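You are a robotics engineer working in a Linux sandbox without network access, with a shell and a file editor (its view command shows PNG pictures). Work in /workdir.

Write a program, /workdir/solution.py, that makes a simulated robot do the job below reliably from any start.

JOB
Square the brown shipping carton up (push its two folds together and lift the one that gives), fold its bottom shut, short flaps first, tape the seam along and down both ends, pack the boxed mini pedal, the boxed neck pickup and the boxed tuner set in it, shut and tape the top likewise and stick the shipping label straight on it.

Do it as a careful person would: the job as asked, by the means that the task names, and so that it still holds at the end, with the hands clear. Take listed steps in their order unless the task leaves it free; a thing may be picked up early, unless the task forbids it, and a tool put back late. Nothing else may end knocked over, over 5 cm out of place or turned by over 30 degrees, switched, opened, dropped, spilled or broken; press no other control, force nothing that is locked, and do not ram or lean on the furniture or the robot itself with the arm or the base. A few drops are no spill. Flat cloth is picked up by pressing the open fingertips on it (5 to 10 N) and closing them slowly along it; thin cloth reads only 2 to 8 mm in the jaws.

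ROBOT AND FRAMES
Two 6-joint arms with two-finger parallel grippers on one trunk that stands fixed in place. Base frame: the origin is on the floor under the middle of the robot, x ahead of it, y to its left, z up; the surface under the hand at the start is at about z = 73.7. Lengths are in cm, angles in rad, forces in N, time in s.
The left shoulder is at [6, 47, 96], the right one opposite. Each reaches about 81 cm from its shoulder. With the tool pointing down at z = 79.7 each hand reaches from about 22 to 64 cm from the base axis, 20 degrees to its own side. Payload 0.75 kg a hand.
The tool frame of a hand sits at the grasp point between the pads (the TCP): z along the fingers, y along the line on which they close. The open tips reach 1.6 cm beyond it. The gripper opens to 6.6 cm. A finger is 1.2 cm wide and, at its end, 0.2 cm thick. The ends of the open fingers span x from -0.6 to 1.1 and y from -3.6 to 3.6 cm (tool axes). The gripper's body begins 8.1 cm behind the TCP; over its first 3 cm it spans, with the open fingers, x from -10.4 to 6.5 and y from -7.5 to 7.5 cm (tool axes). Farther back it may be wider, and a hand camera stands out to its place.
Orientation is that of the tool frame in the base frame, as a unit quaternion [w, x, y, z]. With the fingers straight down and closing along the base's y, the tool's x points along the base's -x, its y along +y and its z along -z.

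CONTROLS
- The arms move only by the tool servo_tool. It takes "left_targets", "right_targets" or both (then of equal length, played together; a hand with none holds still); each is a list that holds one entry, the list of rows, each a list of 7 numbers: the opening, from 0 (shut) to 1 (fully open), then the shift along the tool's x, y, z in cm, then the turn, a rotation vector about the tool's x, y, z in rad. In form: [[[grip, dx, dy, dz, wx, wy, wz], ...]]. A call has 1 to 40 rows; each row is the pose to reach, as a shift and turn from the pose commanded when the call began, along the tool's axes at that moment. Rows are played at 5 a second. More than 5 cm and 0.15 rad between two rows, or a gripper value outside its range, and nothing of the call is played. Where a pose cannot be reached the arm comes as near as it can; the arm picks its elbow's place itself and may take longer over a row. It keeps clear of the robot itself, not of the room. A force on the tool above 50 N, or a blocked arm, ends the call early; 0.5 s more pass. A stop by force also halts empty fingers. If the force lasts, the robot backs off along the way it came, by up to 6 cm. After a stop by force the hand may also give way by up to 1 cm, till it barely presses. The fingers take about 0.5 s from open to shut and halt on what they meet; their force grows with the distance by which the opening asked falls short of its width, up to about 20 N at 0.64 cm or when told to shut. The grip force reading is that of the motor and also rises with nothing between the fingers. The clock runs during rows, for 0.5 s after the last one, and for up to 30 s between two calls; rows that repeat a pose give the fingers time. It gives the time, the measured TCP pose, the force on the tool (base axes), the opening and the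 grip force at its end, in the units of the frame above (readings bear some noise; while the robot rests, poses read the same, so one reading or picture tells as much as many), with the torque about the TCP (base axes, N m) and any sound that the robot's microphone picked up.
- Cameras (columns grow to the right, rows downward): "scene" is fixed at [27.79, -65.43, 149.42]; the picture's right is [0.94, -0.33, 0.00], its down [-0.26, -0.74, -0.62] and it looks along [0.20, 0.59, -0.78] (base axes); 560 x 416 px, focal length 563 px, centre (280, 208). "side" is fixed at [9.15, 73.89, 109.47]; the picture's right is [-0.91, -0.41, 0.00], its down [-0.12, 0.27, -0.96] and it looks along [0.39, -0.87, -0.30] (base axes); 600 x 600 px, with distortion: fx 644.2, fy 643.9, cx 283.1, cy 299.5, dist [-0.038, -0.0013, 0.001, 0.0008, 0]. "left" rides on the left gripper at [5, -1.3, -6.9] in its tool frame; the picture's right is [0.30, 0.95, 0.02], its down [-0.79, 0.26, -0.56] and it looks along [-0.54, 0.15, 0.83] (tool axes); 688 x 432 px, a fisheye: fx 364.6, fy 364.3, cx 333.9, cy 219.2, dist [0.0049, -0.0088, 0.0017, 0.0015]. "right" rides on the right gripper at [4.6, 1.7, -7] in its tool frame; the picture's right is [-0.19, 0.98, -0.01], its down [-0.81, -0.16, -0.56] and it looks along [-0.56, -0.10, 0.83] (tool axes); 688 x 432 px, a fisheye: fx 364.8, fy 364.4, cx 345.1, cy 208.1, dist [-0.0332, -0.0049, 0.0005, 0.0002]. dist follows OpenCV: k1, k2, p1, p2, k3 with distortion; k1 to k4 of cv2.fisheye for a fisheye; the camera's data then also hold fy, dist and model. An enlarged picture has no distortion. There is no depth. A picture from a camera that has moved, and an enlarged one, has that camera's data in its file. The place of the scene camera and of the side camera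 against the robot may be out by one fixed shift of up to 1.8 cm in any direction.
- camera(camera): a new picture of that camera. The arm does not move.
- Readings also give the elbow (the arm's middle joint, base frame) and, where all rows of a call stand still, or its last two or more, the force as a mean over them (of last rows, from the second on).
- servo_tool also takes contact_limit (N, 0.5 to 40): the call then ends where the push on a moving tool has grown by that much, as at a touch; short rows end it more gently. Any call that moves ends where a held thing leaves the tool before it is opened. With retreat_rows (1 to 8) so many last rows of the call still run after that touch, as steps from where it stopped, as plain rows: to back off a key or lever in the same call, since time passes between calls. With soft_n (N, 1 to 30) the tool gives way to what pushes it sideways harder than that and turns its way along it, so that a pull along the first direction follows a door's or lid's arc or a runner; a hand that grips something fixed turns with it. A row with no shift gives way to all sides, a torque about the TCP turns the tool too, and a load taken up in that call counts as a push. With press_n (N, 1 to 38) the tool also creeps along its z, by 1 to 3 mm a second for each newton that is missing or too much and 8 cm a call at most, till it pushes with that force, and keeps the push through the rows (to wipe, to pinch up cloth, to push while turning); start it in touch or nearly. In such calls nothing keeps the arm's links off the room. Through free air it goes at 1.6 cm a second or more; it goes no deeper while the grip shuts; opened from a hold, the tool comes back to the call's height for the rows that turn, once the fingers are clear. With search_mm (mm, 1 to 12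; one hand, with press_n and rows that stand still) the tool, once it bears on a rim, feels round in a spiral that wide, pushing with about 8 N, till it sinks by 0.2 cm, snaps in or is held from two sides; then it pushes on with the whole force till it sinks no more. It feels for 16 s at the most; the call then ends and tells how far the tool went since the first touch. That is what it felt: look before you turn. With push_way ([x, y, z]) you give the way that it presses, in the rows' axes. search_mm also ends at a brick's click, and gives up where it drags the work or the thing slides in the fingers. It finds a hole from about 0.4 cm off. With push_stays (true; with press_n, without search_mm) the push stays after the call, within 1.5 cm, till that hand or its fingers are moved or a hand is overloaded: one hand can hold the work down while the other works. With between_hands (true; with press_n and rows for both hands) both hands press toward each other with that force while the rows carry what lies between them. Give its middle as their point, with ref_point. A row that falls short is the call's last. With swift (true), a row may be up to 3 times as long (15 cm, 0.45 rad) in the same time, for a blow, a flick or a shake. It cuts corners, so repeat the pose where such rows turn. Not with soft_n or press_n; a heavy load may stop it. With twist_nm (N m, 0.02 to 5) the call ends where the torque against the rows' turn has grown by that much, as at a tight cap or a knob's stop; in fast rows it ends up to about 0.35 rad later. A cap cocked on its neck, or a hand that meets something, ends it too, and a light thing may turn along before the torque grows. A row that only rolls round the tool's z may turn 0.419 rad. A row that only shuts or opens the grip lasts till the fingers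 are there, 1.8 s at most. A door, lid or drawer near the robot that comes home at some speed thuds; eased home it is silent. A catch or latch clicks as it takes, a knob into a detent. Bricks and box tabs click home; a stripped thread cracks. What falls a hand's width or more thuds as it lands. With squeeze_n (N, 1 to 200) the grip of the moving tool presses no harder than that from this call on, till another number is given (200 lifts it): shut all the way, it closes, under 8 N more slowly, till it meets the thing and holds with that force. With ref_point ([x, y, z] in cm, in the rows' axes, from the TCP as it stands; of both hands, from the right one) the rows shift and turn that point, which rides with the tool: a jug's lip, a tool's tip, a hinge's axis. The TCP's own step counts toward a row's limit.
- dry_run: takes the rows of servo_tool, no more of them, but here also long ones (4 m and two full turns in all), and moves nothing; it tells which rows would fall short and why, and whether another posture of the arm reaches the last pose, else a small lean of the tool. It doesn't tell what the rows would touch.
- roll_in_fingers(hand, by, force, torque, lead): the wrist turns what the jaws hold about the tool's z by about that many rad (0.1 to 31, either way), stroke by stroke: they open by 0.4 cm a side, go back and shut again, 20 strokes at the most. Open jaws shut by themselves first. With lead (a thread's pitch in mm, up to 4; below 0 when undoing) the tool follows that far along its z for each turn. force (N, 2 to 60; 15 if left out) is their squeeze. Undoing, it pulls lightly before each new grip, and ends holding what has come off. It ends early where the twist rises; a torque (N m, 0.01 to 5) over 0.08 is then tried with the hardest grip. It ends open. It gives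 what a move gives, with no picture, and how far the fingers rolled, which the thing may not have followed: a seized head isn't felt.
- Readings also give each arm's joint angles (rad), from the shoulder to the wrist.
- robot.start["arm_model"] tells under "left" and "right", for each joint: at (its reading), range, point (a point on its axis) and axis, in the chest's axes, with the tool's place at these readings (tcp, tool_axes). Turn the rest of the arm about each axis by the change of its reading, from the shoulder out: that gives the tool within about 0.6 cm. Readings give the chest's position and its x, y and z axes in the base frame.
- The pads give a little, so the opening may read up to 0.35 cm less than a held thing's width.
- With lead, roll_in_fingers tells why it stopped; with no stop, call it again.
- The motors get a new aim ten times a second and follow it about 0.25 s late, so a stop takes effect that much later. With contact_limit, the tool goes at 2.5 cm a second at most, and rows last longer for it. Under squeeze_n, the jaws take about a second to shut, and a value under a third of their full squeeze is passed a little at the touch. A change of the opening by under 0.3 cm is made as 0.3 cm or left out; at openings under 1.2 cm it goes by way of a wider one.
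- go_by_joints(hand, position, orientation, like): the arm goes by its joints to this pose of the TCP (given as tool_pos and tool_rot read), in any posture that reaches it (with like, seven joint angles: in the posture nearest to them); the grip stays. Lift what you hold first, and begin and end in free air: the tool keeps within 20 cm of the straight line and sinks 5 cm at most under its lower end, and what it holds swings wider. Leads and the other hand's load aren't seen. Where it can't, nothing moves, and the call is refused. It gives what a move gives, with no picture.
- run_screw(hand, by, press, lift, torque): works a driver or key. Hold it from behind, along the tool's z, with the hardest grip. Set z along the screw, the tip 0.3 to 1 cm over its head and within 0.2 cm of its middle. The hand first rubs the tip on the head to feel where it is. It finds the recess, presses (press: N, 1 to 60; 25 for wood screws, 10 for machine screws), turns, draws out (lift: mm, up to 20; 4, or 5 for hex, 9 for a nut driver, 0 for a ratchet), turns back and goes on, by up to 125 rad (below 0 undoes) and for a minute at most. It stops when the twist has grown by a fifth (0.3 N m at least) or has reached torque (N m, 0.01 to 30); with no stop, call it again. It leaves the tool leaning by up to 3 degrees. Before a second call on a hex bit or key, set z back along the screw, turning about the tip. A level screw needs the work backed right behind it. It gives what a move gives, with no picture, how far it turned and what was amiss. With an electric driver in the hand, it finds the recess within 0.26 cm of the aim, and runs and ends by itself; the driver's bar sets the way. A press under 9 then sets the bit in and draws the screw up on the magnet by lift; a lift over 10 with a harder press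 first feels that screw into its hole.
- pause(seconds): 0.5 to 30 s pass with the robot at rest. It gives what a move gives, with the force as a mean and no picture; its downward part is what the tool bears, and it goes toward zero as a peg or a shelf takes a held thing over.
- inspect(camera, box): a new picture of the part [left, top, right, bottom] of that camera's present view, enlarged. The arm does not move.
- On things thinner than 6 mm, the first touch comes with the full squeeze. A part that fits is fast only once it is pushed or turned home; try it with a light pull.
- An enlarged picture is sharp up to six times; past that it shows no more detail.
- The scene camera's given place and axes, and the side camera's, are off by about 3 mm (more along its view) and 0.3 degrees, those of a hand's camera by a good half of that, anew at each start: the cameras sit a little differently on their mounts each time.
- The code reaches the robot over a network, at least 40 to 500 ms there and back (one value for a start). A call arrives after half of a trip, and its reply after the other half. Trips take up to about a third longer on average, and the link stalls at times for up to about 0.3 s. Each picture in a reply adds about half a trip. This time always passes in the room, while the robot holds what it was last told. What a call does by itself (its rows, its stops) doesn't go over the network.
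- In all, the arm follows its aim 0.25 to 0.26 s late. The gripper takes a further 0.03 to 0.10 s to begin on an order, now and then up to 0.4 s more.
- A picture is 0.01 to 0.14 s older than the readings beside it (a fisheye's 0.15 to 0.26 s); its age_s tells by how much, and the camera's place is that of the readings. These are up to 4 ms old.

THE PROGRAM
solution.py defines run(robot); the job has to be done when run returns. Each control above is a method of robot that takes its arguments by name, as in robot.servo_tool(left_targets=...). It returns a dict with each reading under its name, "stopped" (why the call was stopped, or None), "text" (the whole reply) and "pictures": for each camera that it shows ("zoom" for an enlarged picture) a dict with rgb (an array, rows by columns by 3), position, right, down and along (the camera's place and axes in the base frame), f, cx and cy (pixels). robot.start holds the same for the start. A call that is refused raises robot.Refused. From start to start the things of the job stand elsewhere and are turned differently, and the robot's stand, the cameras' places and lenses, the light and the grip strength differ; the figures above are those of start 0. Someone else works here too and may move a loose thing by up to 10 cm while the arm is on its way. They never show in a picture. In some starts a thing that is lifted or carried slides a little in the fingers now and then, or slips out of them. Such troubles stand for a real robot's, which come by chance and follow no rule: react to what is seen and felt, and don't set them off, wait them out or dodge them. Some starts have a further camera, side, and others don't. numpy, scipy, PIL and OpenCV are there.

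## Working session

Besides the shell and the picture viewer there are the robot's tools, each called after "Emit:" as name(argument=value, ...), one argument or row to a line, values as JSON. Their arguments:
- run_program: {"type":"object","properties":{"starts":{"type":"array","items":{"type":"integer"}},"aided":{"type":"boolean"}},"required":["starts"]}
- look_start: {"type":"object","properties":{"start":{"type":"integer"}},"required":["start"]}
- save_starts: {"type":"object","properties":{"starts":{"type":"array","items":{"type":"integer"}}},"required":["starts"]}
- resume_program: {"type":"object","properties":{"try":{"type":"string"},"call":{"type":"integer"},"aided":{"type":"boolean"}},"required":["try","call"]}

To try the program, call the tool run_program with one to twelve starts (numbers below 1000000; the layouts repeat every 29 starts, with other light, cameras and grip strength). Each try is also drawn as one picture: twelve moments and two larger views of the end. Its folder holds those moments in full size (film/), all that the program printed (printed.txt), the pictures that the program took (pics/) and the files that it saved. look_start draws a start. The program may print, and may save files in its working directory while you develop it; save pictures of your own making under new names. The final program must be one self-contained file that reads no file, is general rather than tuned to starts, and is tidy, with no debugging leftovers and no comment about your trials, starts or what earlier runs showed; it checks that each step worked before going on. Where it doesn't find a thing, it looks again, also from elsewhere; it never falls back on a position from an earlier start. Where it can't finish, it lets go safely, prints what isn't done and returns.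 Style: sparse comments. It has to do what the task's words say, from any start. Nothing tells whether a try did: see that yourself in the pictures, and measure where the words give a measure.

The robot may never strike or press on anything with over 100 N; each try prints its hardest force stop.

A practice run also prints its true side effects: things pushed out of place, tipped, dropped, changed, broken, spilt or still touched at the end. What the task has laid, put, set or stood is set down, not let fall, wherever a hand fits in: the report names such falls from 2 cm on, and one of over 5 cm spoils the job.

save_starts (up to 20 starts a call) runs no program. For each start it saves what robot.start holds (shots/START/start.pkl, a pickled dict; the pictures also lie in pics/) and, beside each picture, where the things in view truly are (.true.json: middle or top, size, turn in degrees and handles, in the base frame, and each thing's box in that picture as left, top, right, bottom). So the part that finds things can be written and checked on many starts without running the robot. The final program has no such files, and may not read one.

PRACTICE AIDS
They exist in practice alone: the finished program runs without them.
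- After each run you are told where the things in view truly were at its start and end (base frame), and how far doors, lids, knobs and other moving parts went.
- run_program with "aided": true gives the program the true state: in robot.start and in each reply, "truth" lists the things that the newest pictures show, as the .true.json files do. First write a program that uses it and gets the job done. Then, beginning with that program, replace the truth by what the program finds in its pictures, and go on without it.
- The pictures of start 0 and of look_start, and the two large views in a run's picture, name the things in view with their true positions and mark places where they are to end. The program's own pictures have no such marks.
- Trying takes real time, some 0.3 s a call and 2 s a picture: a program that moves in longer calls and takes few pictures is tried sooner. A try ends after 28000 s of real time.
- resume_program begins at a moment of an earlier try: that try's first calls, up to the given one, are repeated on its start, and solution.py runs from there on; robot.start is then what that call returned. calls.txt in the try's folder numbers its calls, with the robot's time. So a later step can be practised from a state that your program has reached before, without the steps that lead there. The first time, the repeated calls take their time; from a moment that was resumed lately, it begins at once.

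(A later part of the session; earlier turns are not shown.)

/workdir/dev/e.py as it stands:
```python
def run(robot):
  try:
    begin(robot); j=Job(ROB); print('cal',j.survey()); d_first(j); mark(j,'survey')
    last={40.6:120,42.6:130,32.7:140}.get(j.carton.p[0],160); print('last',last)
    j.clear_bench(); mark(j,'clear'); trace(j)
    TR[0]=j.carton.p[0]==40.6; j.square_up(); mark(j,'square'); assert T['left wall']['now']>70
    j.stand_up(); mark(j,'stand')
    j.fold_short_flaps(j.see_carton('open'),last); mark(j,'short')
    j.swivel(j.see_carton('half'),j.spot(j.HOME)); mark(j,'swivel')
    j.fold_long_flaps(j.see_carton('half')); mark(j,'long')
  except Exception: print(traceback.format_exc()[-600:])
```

```bash
cd /workdir; sed 's/np.float64//g; s/dict_values//' runs/040_start0/out.txt | sed -n '/^38 /,$p' | cut -c1-150; for d in runs/040_start2; do echo $d; sed 's/np.float64//g; s/dict_values//' $d/out.txt | cut -c1-150; done
```

```text
38 [40.6, -9.1, 73.9] -88.0 0  [-0.  -0.  -0.1] [0.2 0.  0.1]
39 [40.6, -8.9, 74.4] -89.0 3  [-0.   0.1 -0.3] [0.2 0.2 0.3]
40 [40.6, -8.8, 74.4] -89.0 2  [ 0.  -0.  -0.2] [0.1 0.1 0.2]
10 2.6 ([(0.14277471658469665), (0.04989755881744884)]) [(0.3), (2.96)] 41.35095260679603
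41 [40.6, -8.9, 73.9] -88.0 0 lw=9 [ 0.   0.  -0.2] [0.1 0.  0.1]
13 8.9 ([(0.14277471658469665), (0.04989755881744884)]) [(0.28), (3.06)] 41.28177944247472
42 [40.6, -8.9, 73.9] -88.0 0 lw=9 [-0.   0.1 -0.2] [0.1 0.1 0.1]
16 8.9 ([(0.14277471658469665), (0.04989755881744884)]) [(0.28), (3.03)] 41.344736548242004
43 [40.6, -8.9, 73.9] -88.0 0 lw=9 [ 0.   0.  -0.2] [ 0.   0.1 -0.1]
19 9.4 ([(0.14277471658469665), (0.04989755881744884)]) [(0.28), (3.18)] 41.36363012477279
44 [40.6, -9.1, 73.9] -88.0 0 lw=35 [ 0.1  0.1 -0.2] [ 0.   0.1 -0.1]
opened? 35.3 39.607665652319405
45 [39.9, -15.7, 74.1] -91.0 1 lw=101 [ 0.1  0.3 -0.3] [ 0.2 -0.3  0.2]
46 [39.6, -19.2, 73.9] -90.0 0 lw=113 [ 0.8  0.8 -0.4] [0.4 0.3 1.2]
47 [39.6, -19.2, 73.9] -90.0 0 lw=114 [0.  0.  0.1] [0.4 0.3 1.2]
48 [40.3, -14.0, 73.9] -91.0 0 lw=135 [0.1 0.  0.1] [-0.3  0.1 -0.1]
49 [39.9, -15.8, 73.9] -91.0 0 lw=94 [0.1 0.  0.1] [ 0.2 -0.1 -0. ]
50 [39.9, -15.7, 73.9] -91.0 0 lw=80 [0.1 0.  0.1] [0.  0.  0.1]
== mark square 50 t 74.7
51 [39.9, -15.7, 73.9] -91.0 0 lw=79 [0.2 0.  0.1] [0.  0.  0.1]
52 [39.9, -15.7, 73.9] -91.0 0 lw=79 [-0.   0.  -0.1] [-0.   0.1 -0. ]
53 [39.9, -15.7, 73.9] -91.0 0 lw=79 [-0.   0.  -0.1] [-0.1  0.1 -0.1]
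lying carton [39.9, -15.7, 73.9] -91.0 0 lw=79
57 [39.9, -15.7, 73.9] -91.0 0 lw=79 [ 0.1 -0.  -0.1] [ 0.2  0.  -0.1]
58 [40.1, -15.4, 73.9] -92.0 0 lw=90 [-0.3 -0.2 -0.1] [-0.   0.1 -0.1]
59 [29.3, -5.7, 95.5] -89.0 89 lw=88 [ 0.2 -0.   0.2] [-0.3  0.  -0.1]
60 [27.8, -6.1, 87.4] -65.0 90 lw=66 [ 0.7  0.7 -0.2] [ 0.5 -0.7 -0.3]
61 [24.6, -7.5, 87.4] -54.0 90 lw=68 [ 0.1 -0.   0.2] [ 0.1 -0.1  0.1]
== mark stand 61 t 96.0
62 [24.6, -7.5, 87.4] -54.0 90 lw=68 [-0.1  0.1  0. ] [ 0.1 -0.1  0. ]
63 [24.6, -7.5, 87.4] -54.0 90 lw=68 [-0.   0.1  0. ] [-0.1 -0.   0. ]
64 [24.6, -7.5, 87.4] -54.0 90 lw=68 [-0.1  0.   0. ] [-0.1 -0.   0. ]
open carton [24.6, -7.5, 87.4] -54.0 90 lw=68
68 [24.6, -7.5, 87.4] -54.0 90 lw=68 [0.  0.1 0.2] [ 0.1 -0.1 -0.3]
69 [36.1, -10.6, 87.4] 15.0 90 lw=48 [ 0.5 -0.2  0.2] [-2.1  1.7 -0.2]
70 [39.3, -9.1, 87.4] 12.0 90 lw=65 [-0.   0.1  0.1] [ 0.  -0.1  0.2]
== mark short 70 t 119.3
71 [39.3, -9.1, 87.4] 12.0 90 lw=65 [0.  0.  0.1] [-0.2  0.2 -0. ]
72 [39.3, -9.1, 87.4] 12.0 90 lw=65 [0.  0.  0.1] [-0.2  0.2 -0. ]
half carton [39.3, -9.1, 87.4] 12.0 90 lw=65
  CLIP 75 right 0.9 [0.8  0.82 0.31 0.   2.01 0.59]
76 [39.3, -9.1, 87.4] 12.0 90 lw=65 [0.  0.  0.1] [ 0.1 -0.3 -0.2]
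77 [39.3, -9.1, 87.4] 12.0 90 lw=65 [0.  0.  0.1] [-0.  -0.   0.1]
78 [39.4, -9.6, 87.4] 11.0 90 lw=66 [0.  0.  0.1] [-0.  -0.   0.2]
79 [36.3, -14.6, 87.5] 0.0 91 lw=69 [0.  0.  0.1] [ 0.1 -0.1  0.2]
80 [36.3, -14.6, 87.4] 0.0 90 lw=69 [0.  0.  0.1] [ 0.  -0.   0.1]
81 [36.3, -14.6, 87.4] 0.0 90 lw=69 [0.  0.  0.1] [-0.   0.1  0. ]
== mark swivel 81 t 137.1
82 [36.3, -14.6, 87.4] 0.0 90 lw=69 [0.  0.  0.1] [ 0.1 -0.  -0.1]
83 [36.3, -14.6, 87.4] 0.0 90 lw=69 [0.  0.  0.1] [ 0.1 -0.  -0.1]
half carton [36.3, -14.6, 87.4] 0.0 90 lw=69
87 [36.3, -14.6, 87.4] 0.0 90 lw=69 [-0.1  0.1  0. ] [-0.1 -0.   0. ]
  CLIP 87 left 3.3 [-0.96  0.09  2.04 -3.13  0.07  2.41]
90 [31.0, -15.1, 87.4] 40.0 90 lw=17 [ 0.1 -0.3  0.5] [-0.4  0.3  0.4]
long carton [31.0, -15.1, 87.4] 40.0 90 lw=17
l lag=[ 0.1 -0.3  0.5] F=[-7. 14. -2.] r lag=[-0.4  0.3  0.4] F=[3. 0. 4.]
91 [30.3, -19.6, 87.4] 52.0 90 lw=7 [-0.2 -0.5  0.8] [-0.4  0.3  0.5]
92 [30.3, -19.7, 87.4] 52.0 90 lw=8 [-0.1 -0.4  0.9] [-0.4  0.3  0.5]
93 [31.2, -28.0, 87.4] -3.0 90 lw=48 [ 0.4 -0.4  1.3] [ 0.1 -0.1 -0. ]
== mark long 93 t 175.5
runs/040_start2
cal 0.7515779981965734
== mark survey 27 t 25.0
last 130
== mark clear 27 t 25.0
10 2.0 ([(0.1365176245830071), (0.006504695622766121)]) [(0.38), (2.84)] 41.273109973970634
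13 2.0 ([(0.1365176245830071), (0.006504695622766121)]) [(0.38), (2.84)] 41.2334004010315
16 2.0 ([(0.1365176245830071), (0.006504695622766121)]) [(0.34), (2.87)] 41.261358624854424
  STOP 43 stopped in row 1 (left hand): the arm was blocked; the commanded pose is now the measured one
19 2.0 ([(0.1365176245830071), (0.006504695622766121)]) [(0.37), (2.9)] 41.35042496805846
10 2.0 ([(0.5098032968180348), (-0.07313424754111963)]) [(1.24), (2.95)] 36.85530778940841
13 2.0 ([(0.5098032968180348), (-0.07313424754111963)]) [(1.31), (2.97)] 35.531926605123196
16 2.0 ([(0.5098032968180348), (-0.07313424754111963)]) [(1.24), (2.99)] 34.4054006709313
19 2.0 ([(0.5098032968180348), (-0.07313424754111963)]) [(1.31), (3.06)] 33.06492816521876
  CLIP 67 left 0.8 [-1.01  0.99  0.31 -0.02  1.74  0.18]
10 2.0 ([(0.324269066456651), (0.011010200057697261)]) [(0.56), (2.6)] 41.23697952416997
13 2.0 ([(0.324269066456651), (0.011010200057697261)]) [(0.49), (2.69)] 41.23614864251357
16 2.0 ([(0.324269066456651), (0.011010200057697261)]) [(0.54), (2.69)] 41.16041864759121
19 2.0 ([(0.324269066456651), (0.011010200057697261)]) [(0.53), (2.69)] 41.18772516857374
Traceback (most recent call last):
  File "solution.py", line 816, in run
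    TR[0]=j.carton.p[0]==40.6; j.square_up(); mark(j,'square'); assert T['left wall']['now']>70
                               ~~~~~~~~~~~^^
  File "solution.py", line 619, in square_up
    raise Failed("the carton would not open")
<run_path>.Failed: the carton would not open
```

View /workdir/runs/040_start0/film.png

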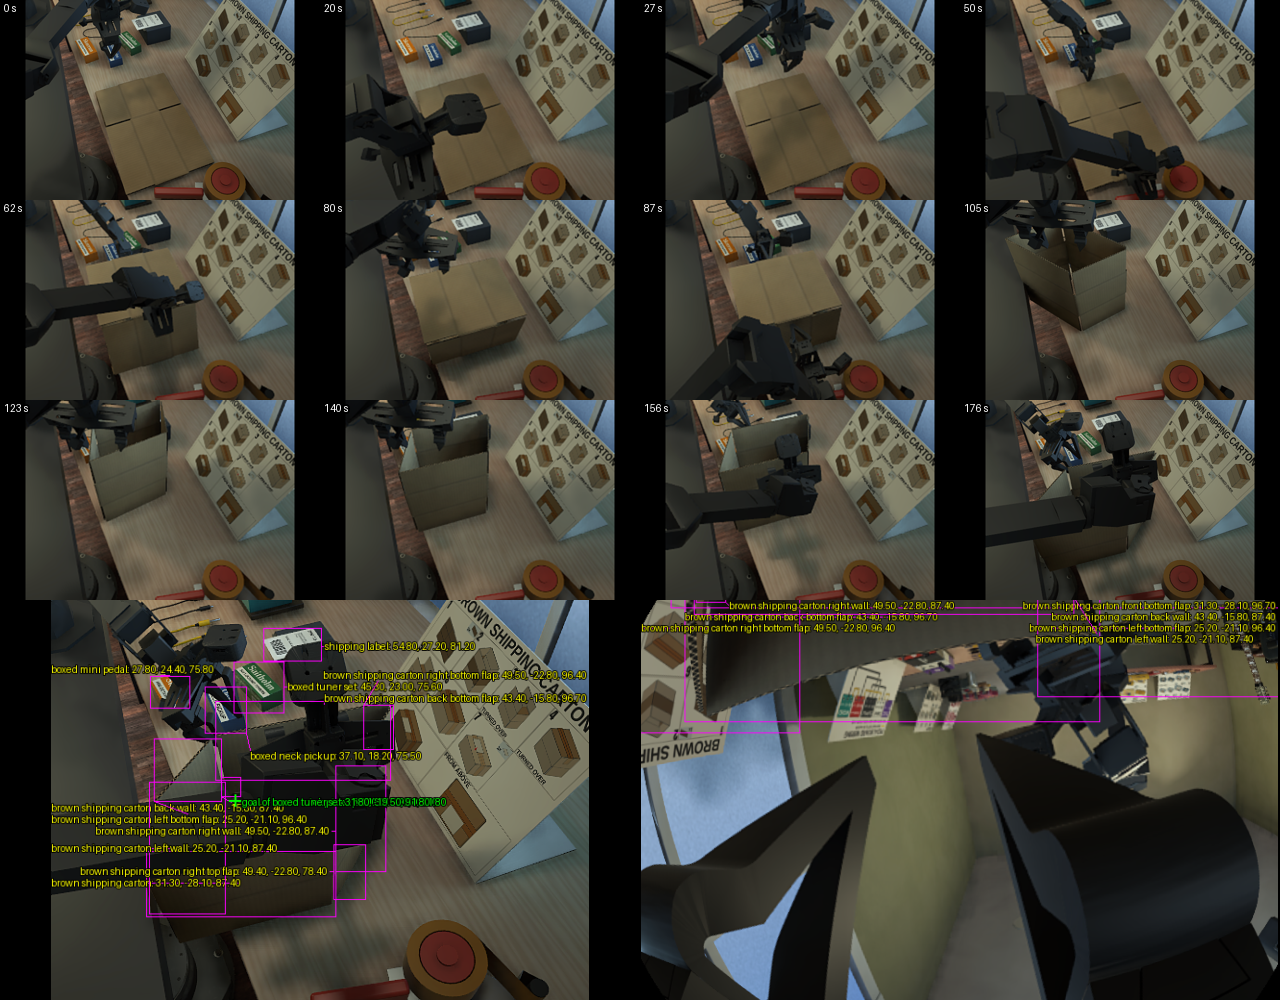

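```bash
cd /workdir && sed -n '57,63p' runs/040_start0/calls.txt | cut -c1-200; grep -E "carton" runs/016_start2/out.txt | cut -c1-110; for n in 017 018 019; do sed -n '/^def run/,$p' runs/${n}_start2/solution.py | cut -c1-200 | head -12; done
```

```text
57 85.1 s servo_tool
58 86.9 s servo_tool
59 91.8 s servo_tool
60 93.4 s servo_tool
61 96.0 s servo_tool
62 97.9 s servo_tool
63 103.8 s servo_tool
 carton [42.3, -18.1, 74.3] -104.0 2 bbf=0 btf=-0 bw=86.7 fbf=0 ftf=0.4 lbf=0 ltf=0 lw=93.4 rbf=-0 rtf=0 rw=93
 carton [42.3, -18.1, 74.3] -104.0 2 bbf=0 btf=-0 bw=85.6 fbf=0 ftf=0.4 lbf=0 ltf=0 lw=94.4 rbf=-0 rtf=0 rw=94
 carton [42.3, -18.1, 74.3] -104.0 2 bbf=0 btf=-0 bw=85 fbf=0 ftf=0.4 lbf=0 ltf=0 lw=95 rbf=-0 rtf=0 rw=95
left off carton [41.8, -17.8, 73.9] -101.0 0 bbf=0 btf=0 bw=87.1 fbf=0 ftf=0.4 lbf=0 ltf=0 lw=92.9 rbf=-0 rtf=
105 carton [42.1, -18.1, 74.0] -103.0 1 bbf=0 btf=0 bw=74.2 fbf=1.3 ftf=0.4 lbf=0 ltf=0 lw=105.8 rbf=-0 rtf=0 
120 carton [42.2, -18.3, 74.2] -103.0 3 bbf=0 btf=0 bw=58.2 fbf=2.8 ftf=0.4 lbf=0 ltf=0 lw=121.8 rbf=-0 rtf=0 
135 carton [42.2, -18.8, 73.9] -102.0 0 bbf=0 btf=0 bw=45 fbf=1.2 ftf=0.4 lbf=0 ltf=0 lw=135 rbf=-0.2 rtf=0 rw
150 carton [44.3, -15.6, 73.9] -103.0 0 bbf=0 btf=0 bw=45 fbf=1.2 ftf=0.4 lbf=0.2 ltf=0 lw=135 rbf=-0.2 rtf=0 
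135 carton [42.6, -17.3, 73.9] -103.0 0 bbf=0 btf=0 bw=45 fbf=1.2 ftf=0.4 lbf=0.2 ltf=0 lw=135 rbf=-0.2 rtf=0 
120 carton [42.3, -17.7, 73.9] -103.0 0 bbf=0 btf=0 bw=56.7 fbf=1.2 ftf=0.4 lbf=0.2 ltf=0 lw=123.3 rbf=-0.2 rt
105 carton [42.3, -17.7, 73.9] -103.0 0 bbf=0 btf=0 bw=73 fbf=1.2 ftf=0.4 lbf=0.2 ltf=0 lw=107 rbf=-0.2 rtf=0 
90 carton [42.3, -17.7, 73.9] -103.0 0 bbf=0 btf=0 bw=88.9 fbf=1.2 ftf=0.4 lbf=0.2 ltf=0 lw=91.1 rbf=-0.2 rtf=
 carton [42.3, -17.7, 73.9] -103.0 0 bbf=0 btf=0 bw=89.8 fbf=1.2 ftf=0.4 lbf=0.2 ltf=0 lw=90.2 rbf=-0.2 rtf=0 
 carton [42.3, -17.7, 73.9] -103.0 0 bbf=0 btf=0 bw=93 fbf=1.2 ftf=0.4 lbf=0.2 ltf=0 lw=87 rbf=-0.2 rtf=0 rw=8
 carton [42.3, -17.7, 73.9] -103.0 0 bbf=0 btf=0 bw=93 fbf=1.2 ftf=0.4 lbf=0.2 ltf=0 lw=87 rbf=-0.2 rtf=0 rw=8
def run(robot):
    b=B(robot)
    b.go(right=([42,-45,100],DOWN)); b.cam('right')
    g=b.T['red tape gun']; z0=g['foot_top_z'][0]; G=Rz(rad(g['yaw'])); gc=V(*g['centre'][:2],z0); gun(b)
    b.go(right=[(gc+G@V(-4.5,-1.75,10),G@DOWN,.7),(gc+G@V(-4.5,-1.75,3),G@DOWN,.7)],left=[([42,-3,85],Rx(-.3)@DOWN,.5),([42,-3,77.5],)],step=2.5)
    b.settle(right=(gc+G@V(-4.5,-1.75,2.4),G@DOWN)); b.st('at','right')
    b.go(right=(None,None,0),hold=3); b.st('grip','right'); gun(b); b.mark()
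    b.go(right=(b.p['right']+V(0,0,8),),step=1); b.st('up','right'); gun(b)
    H=np.array([[0,0,-1.],[1,0,0],[0,-1,0]]).T
    b.go(right=([48,-28,z0+26],H@DOWN),step=2,rstep=.1); b.cam('right'); b.cam('scene'); b.cam('side'); b.st('hang','right'); gun(b); print(b.q('right')); b.mark()
def run(robot):
    b=B(robot); z0=73.7; b.pic0={c:b.cam(c) for c in('scene','side')}; gun(b)
    b.go(right=([43,-26,z0+27],Rx(-.35)@b.R['right']),left=([46,-6,77],Rx(-.5)@DOWN,.5),step=2); c,G=gun(b)
    b.touch('left'); b.go(left=(b.p['left']-V(0,0,.4),))
    dz=(c+G@V(14.1,-5,0))[2]-1.25-75
    b.go(right=(b.p['right']-V(0,0,dz-.5),),step=1); gun(b)
    for i in range(4):
        b.go(right=(b.p['right']-V(0,0,.4),),step=1); gun(b,'down')
    zoom(b,'scene',[40,-25,78],12); b.mark()
    for i in range(6):
        b.go(right=(b.p['right']-V(2,0,0),),step=.5); gun(b,'drag')
        if i in(2,5): zoom(b,'scene',[40,-25,78],12); zoom(b,'side',[40,-25,78],12)
def run(robot):
    b=B(robot); z0=73.7; b.pic0={c:b.cam(c) for c in('scene','side')}; gun(b)
    b.go(right=(b.p['right']+V(0,0,3),),step=1); c,G=gun(b)
    b.go(right=(b.p['right']+V(5,0,0),Rx(.2)@b.R['right']),step=1); c,G=gun(b)
    b.go(right=(None,Rx(-G[1,0])@b.R['right']),step=1); c,G=gun(b)
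    dz=(c+G@V(14.1,-5,0))[2]-1.25-75
    b.go(right=(b.p['right']-V(0,0,dz),),step=1); gun(b)
    for i in range(3):
        b.go(right=(b.p['right']-V(0,0,.5),),step=1); gun(b,'down')
    zoom(b,'scene',[42,-25,76],12); b.mark()
    for i in range(6):
        b.go(right=(b.p['right']-V(2,0,0),),step=.5); gun(b,'drag')
```

```bash
cd /workdir && ls && wc -l src/*.py dev/hook.py dev/e.py && cat src/a_math.py src/b_robot.py
```

```text
dev
last.sh
m.png
m1.png
mk.py
out.sh
out.txt
pics
runs
shots
show.py
solution.py
src
start0
tail.sh
   80 src/a_math.py
  232 src/b_robot.py
  136 src/c_view.py
  267 src/e_job.py
   94 dev/hook.py
   11 dev/e.py
  820 total
"""Erects, tapes, packs, seals and labels a shipping carton. Lengths in cm, angles in rad, forces in N."""
from collections import namedtuple

import cv2
import numpy as np
from scipy.spatial.transform import Rotation

PI = np.pi
rad = np.radians


def vec(*values):
    return np.array(values, float)


def norm(v):
    return np.linalg.norm(v, axis=-1)


def unit(v):
    return v / (norm(v)[..., None] + 1e-12)


def wrap(angle, period=2 * PI):
    return (angle + period / 2) % period - period / 2


def rot(w):
    return Rotation.from_rotvec(w).as_matrix()


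def rotvec(R):
    return Rotation.from_matrix(R).as_rotvec()


def Rx(a):
    c, s = np.cos(a), np.sin(a)
    return np.array([[1, 0, 0], [0, c, -s], [0, s, c]])


def Ry(a):
    c, s = np.cos(a), np.sin(a)
    return np.array([[c, 0, s], [0, 1, 0], [-s, 0, c]])


def Rz(a):
    c, s = np.cos(a), np.sin(a)
    return np.array([[c, -s, 0], [s, c, 0], [0, 0, 1]])


X, Y, UP = np.eye(3)
DOWN = np.diag([-1.0, 1.0, -1.0])
TIP = vec(0, 0, 1.6)
NO_PUSH = np.zeros(3)


class Failed(Exception):
    """A step could not be done."""


class Frame(namedtuple("Frame", "p R")):
    def at(self, *local):
        return self.p + self.R @ vec(*local)

    def world(self, points):
        return self.p + points @ self.R.T

    def local(self, points):
        return (points - self.p) @ self.R

    @property
    def yaw(self):
        return np.arctan2(self.R[1, 0], self.R[0, 0])


def pointing(azimuth, tilt, roll=0.0):
    """A tool that points down, raised by tilt toward the azimuth and rolled about its fingers."""
    return Rz(azimuth) @ Ry(-tilt) @ DOWN @ Rz(roll)


# ---------------------------------------------------------------- arms

Goal = namedtuple("Goal", "p R grip push", defaults=(None,) * 4)


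def tip_at(p, R, grip=None, push=NO_PUSH, tip=TIP):
    return Goal(p - R @ tip, R, grip, push)


def gaze(target, azimuth, tilt, distance):
    """A goal from which the hand's camera sees the target past the open fingers."""
    R = pointing(azimuth, tilt - 0.35)
    return Goal(target - R @ (vec(4.8, 0, -7) + distance * Ry(-0.35) @ UP), R, 1.0, NO_PUSH)


class Arm:
    """Kinematics of one arm, with its calibration and a model of its soft joints."""

    LOW = vec(-3.054, -1.815, 0.035, -3.054, -1.832, -3.054) + 0.02
    HIGH = vec(3.054, 1.221, 3.106, 3.054, 2.199, 3.054) - 0.02
    UPPER, FORE, HAND = vec(5.955, 0, 30), 30.0, 20.0
    FLANGE = Ry(PI / 2)
    FRICTION = vec(1.7, 11.0, 7.5, 4.0, 4.0, 3.0) * 1e-3
    COMPLIANCE = vec(16.0, 4.2, 3.8, 8.5, 6.0, 0.0) * 1e-5
    SAG = np.array([[0, 0, 0], [49.7, 33.2, -2.5], [0, 29.6, 14.7], [0, 0, 33], [0, 0, 16], [0, 0, 0]]) * 1e-5

    def __init__(self, name):
        self.name = name
        self.side = 1 if name == "left" else -1
        self.shoulder = vec(6, 47 * self.side, 96)
        self.offset, self.shift, self.mount = np.zeros(6), np.zeros(3), np.zeros(6)
        self.way, self.bias = np.zeros(6), np.zeros(6)
        self.grip, self.push = 1.0, NO_PUSH
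        self.weight, self.balance, self.contact = 0.0, np.zeros(3), TIP

    def links(self, q):
        """Joint axes, a point on each axis, and the tool pose of the uncalibrated arm."""
        upper = Rz(q[0]) @ Ry(q[1])
        fore = upper @ Ry(q[2] - PI / 2)
        rolled = fore @ Rx(q[3])
        hand = rolled @ Ry(q[4])
        elbow = self.shoulder + upper @ self.UPPER
        wrist = elbow + self.FORE * fore[:, 0]
        axes = np.array([UP, upper[:, 1], upper[:, 1], fore[:, 0], rolled[:, 1], hand[:, 0]])
        points = np.array([self.shoulder, self.shoulder, elbow, wrist, wrist, wrist])
        return axes, points, wrist + self.HAND * hand[:, 0], hand @ Rx(q[5]) @ self.FLANGE

    def pose(self, q):
        p, R = self.links(q)[2:]
        return p + self.shift, R

    def solve(self, p, R, bend=1):
        """Joint angles for a true tool pose; bend is the sign of the wrist's pitch joint."""
        w = p - self.shift - self.HAND * R[:, 2] - self.shoulder
        upper, crank = norm(self.UPPER), np.arctan2(self.UPPER[0], self.UPPER[2])
        d = min(norm(w), upper + self.FORE - 0.1)
        q1 = np.arctan2(w[1], w[0])
        q2 = np.arctan2(norm(w[:2]), w[2]) - crank - np.arccos((upper**2 + d**2 - self.FORE**2) / (2 * upper * d))
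        q3 = PI + crank - np.arccos((upper**2 + self.FORE**2 - d**2) / (2 * upper * self.FORE))
        W = (Rz(q1) @ Ry(q2 + q3 - PI / 2)).T @ R @ self.FLANGE.T
        return vec(q1, q2, q3, np.arctan2(bend * W[1, 0], -bend * W[2, 0]),
                   bend * np.arccos(np.clip(W[0, 0], -1, 1)), np.arctan2(bend * W[0, 1], bend * W[0, 2]))

    def limited(self, q):
        return np.clip(q, self.LOW + self.offset, self.HIGH + self.offset)

    def shortfall(self, p, R, bend=1):
        got_p, got_R = self.pose(self.limited(self.solve(p, R, bend)))
        return norm(got_p - p) + self.HAND * norm(rotvec(got_R.T @ R))

    def read(self, reply):
        mirror = vec(-self.side, 1, 1, -self.side, 1, -self.side)
        self.reading = np.delete(reply[self.name + "_joint angles"], 2) * mirror
        self.force = vec(*reply[self.name + "_contact_force"])
        self.gap = reply[self.name + "_finger_gap"]

    def adopt(self):
        """Takes the place where the arm stands as its aim, as the controller does after a stop."""
        self.sent = self.links(self.reading)[2:]
        self.q = self.reading + self.offset
        self.way, self.push = np.zeros(6), np.zeros(3)

    def command(self, q, push):
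        """The pose to send so that the joints, despite sag and friction, come to q and push as asked."""
        self.way = np.clip(self.way + (q - self.q) / 0.002, -1, 1)
        self.q, self.push = q, push
        axes, points, p, R = self.links(q)
        levers = np.diff([points[1], points[2], points[3], p], axis=0)
        sag = (self.SAG * (axes @ np.cross(levers, UP).T)).sum(1)
        torque = (np.cross(axes, p + R @ self.contact - points) @ push
                  + np.cross(axes, p + R @ self.balance - points) @ UP * self.weight)
        aim = q - self.offset + self.bias + sag + self.FRICTION * self.way + self.COMPLIANCE * torque
        return self.links(np.clip(aim, self.LOW, self.HIGH))[2:]

    @property
    def bend(self):
        return 1 if self.q[4] >= 0 else -1

    @property
    def aim(self):
        return Goal(*self.pose(self.q), self.grip, self.push)

    @property
    def now(self):
        return Goal(*self.pose(self.reading + self.offset))

    @property
    def tip(self):
        return self.now.p + self.now.R @ TIP

    @property
    def lag(self):
        return self.aim.p - self.now.p

    def between(self, a, b, u, swing):
        """Joint angles a fraction u of the way from goal a to goal b."""
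        if swing:
            qa, qb = self.solve(a.p, a.R, self.bend), self.solve(b.p, b.R, self.bend)
            R = self.pose(qa + u * (qb - qa))[1]
        else:
            R = a.R @ rot(u * rotvec(a.R.T @ b.R))
        return self.limited(self.solve(a.p + u * (b.p - a.p), R, self.bend))

    def stride(self, qs):
        """The largest step of a joint path, as a share of what one row may do."""
        poses = [self.pose(q) for q in qs]
        turns = [norm(rotvec(a[1].T @ b[1])) for a, b in zip(poses, poses[1:])]
        return max(max(turns) / 0.125, np.abs(np.diff(qs, axis=0)).max() / 0.2)


class Body:
    """Moves both arms in the calibrated frame and takes pictures."""

    def __init__(self, robot):
        self.robot = robot
        self.left, self.right = self.arms = Arm("left"), Arm("right")
        self.scene_error = np.zeros(6)
        self.heard = ""
        self.note(robot.start)
        for arm in self.arms:
            arm.adopt()

    def note(self, reply):
        for arm in self.arms:
            arm.read(reply)
        self.heard += " ".join(line for line in reply.get("text", "").split("\n") if line.startswith("heard"))
        return not reply.get("stopped")

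    def jump(self, arm, q):
        """Goes by the joints, through free air; this also puts the record of the arm's aim right."""
        before = arm.q
        p, R = arm.command(q, np.zeros(3))
        x, y, z, w = Rotation.from_matrix(R).as_quat()
        like = np.insert((q - arm.offset) * vec(-arm.side, 1, 1, -arm.side, 1, -arm.side), 2, 0)
        try:
            done = self.note(self.robot.go_by_joints(hand=arm.name, position=p.tolist(),
                                                     orientation=vec(w, x, y, z).tolist(), like=like.tolist()))
        except self.robot.Refused:
            arm.q = before
            return False
        arm.sent = p, R
        if not done:
            arm.adopt()
        return done

    def play(self, paths, hold=0, **options):
        """Plays equally long lists of (joint angles, grip, push), one for each moving arm."""
        rows = {arm: [(*arm.sent, arm.grip)] for arm in paths}
        for steps in zip(*paths.values()):
            ends = {arm: (rows[arm][-1], arm.command(q, push), grip) for arm, (q, grip, push) in zip(paths, steps)}
            parts = 1 + int(max(max(norm(b[0] - a[0]) / 4.9, norm(rotvec(a[1].T @ b[1])) / 0.148)
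                                for a, b, _ in ends.values()))
            for arm, (a, b, grip) in ends.items():
                rows[arm] += [(a[0] + u * (b[0] - a[0]), a[1] @ rot(u * rotvec(a[1].T @ b[1])), grip)
                              for u in np.arange(1, parts + 1) / parts]
        rows = {arm: r[1:] + r[-1:] * hold for arm, r in rows.items()}
        for first in range(0, max(map(len, rows.values())), 40):
            targets = {}
            for arm, r in rows.items():
                p0, R0 = arm.sent
                chunk = r[first:first + 40]
                targets[arm.name + "_targets"] = [[np.r_[grip, (p - p0) @ R0, rotvec(R0.T @ R)].tolist()
                                                   for p, R, grip in chunk]]
                arm.sent, arm.grip = chunk[-1][:2], chunk[-1][2]
            if not self.note(self.robot.servo_tool(**targets, **options)):
                for arm in rows:
                    arm.adopt()
                    self.jump(arm, arm.q)
                return False
        return True

    def move(self, routes, speed=15.0, swing=False, hold=0, **options):
        """Leads each arm through its goals in straight lines. With swing, the wrist turns by its joints."""
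        routes = {arm: [r] if isinstance(r, Goal) else r for arm, r in routes.items()}
        here = {arm: arm.aim for arm in routes}
        paths = {arm: [] for arm in routes}
        for k in range(max(map(len, routes.values()))):
            there = {arm: Goal(*(old if new is None else new for old, new in zip(here[arm], r[min(k, len(r) - 1)])))
                     for arm, r in routes.items()}
            n = 1 + int(max(max(norm(there[a].p - here[a].p) * 5 / speed, norm(there[a].push - here[a].push) / 3)
                            for a in routes) - 1e-6)
            for _ in range(3):
                us = np.linspace(0, 1, n + 1)
                qs = {a: [a.between(here[a], there[a], u, swing) for u in us] for a in routes}
                excess = max(a.stride(qs[a]) for a in routes)
                if excess <= 1:
                    break
                n = min(int(n * excess) + 1, 80)
            for a in routes:
                paths[a] += [(q, there[a].grip, here[a].push + u * (there[a].push - here[a].push))
                             for q, u in zip(qs[a][1:], us[1:])]
            here = there
        return self.play(paths, hold, **options)

    def travel(self, goals, height):
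        """Takes each arm up to the height, across and down to its goal."""
        def above(goal):
            return goal._replace(p=vec(*goal.p[:2], max(goal.p[2], height)), push=NO_PUSH)

        low = {arm: above(arm.aim) for arm in goals if arm.aim.p[2] < height - 0.5}
        return ((not low or self.move(low))
                and self.move({arm: [above(goal), goal] for arm, goal in goals.items()}, 20.0, swing=True))

    def look(self, camera, box=None):
        """A calibrated picture from the scene camera or from an arm's camera."""
        name = getattr(camera, "name", camera)
        reply = self.robot.camera(camera=name) if box is None else self.robot.inspect(camera=name, box=box)
        view = View(reply["pictures"][name if box is None else "zoom"], None if camera == "scene" else camera)
        view.place(self.scene_error)
        return view
```

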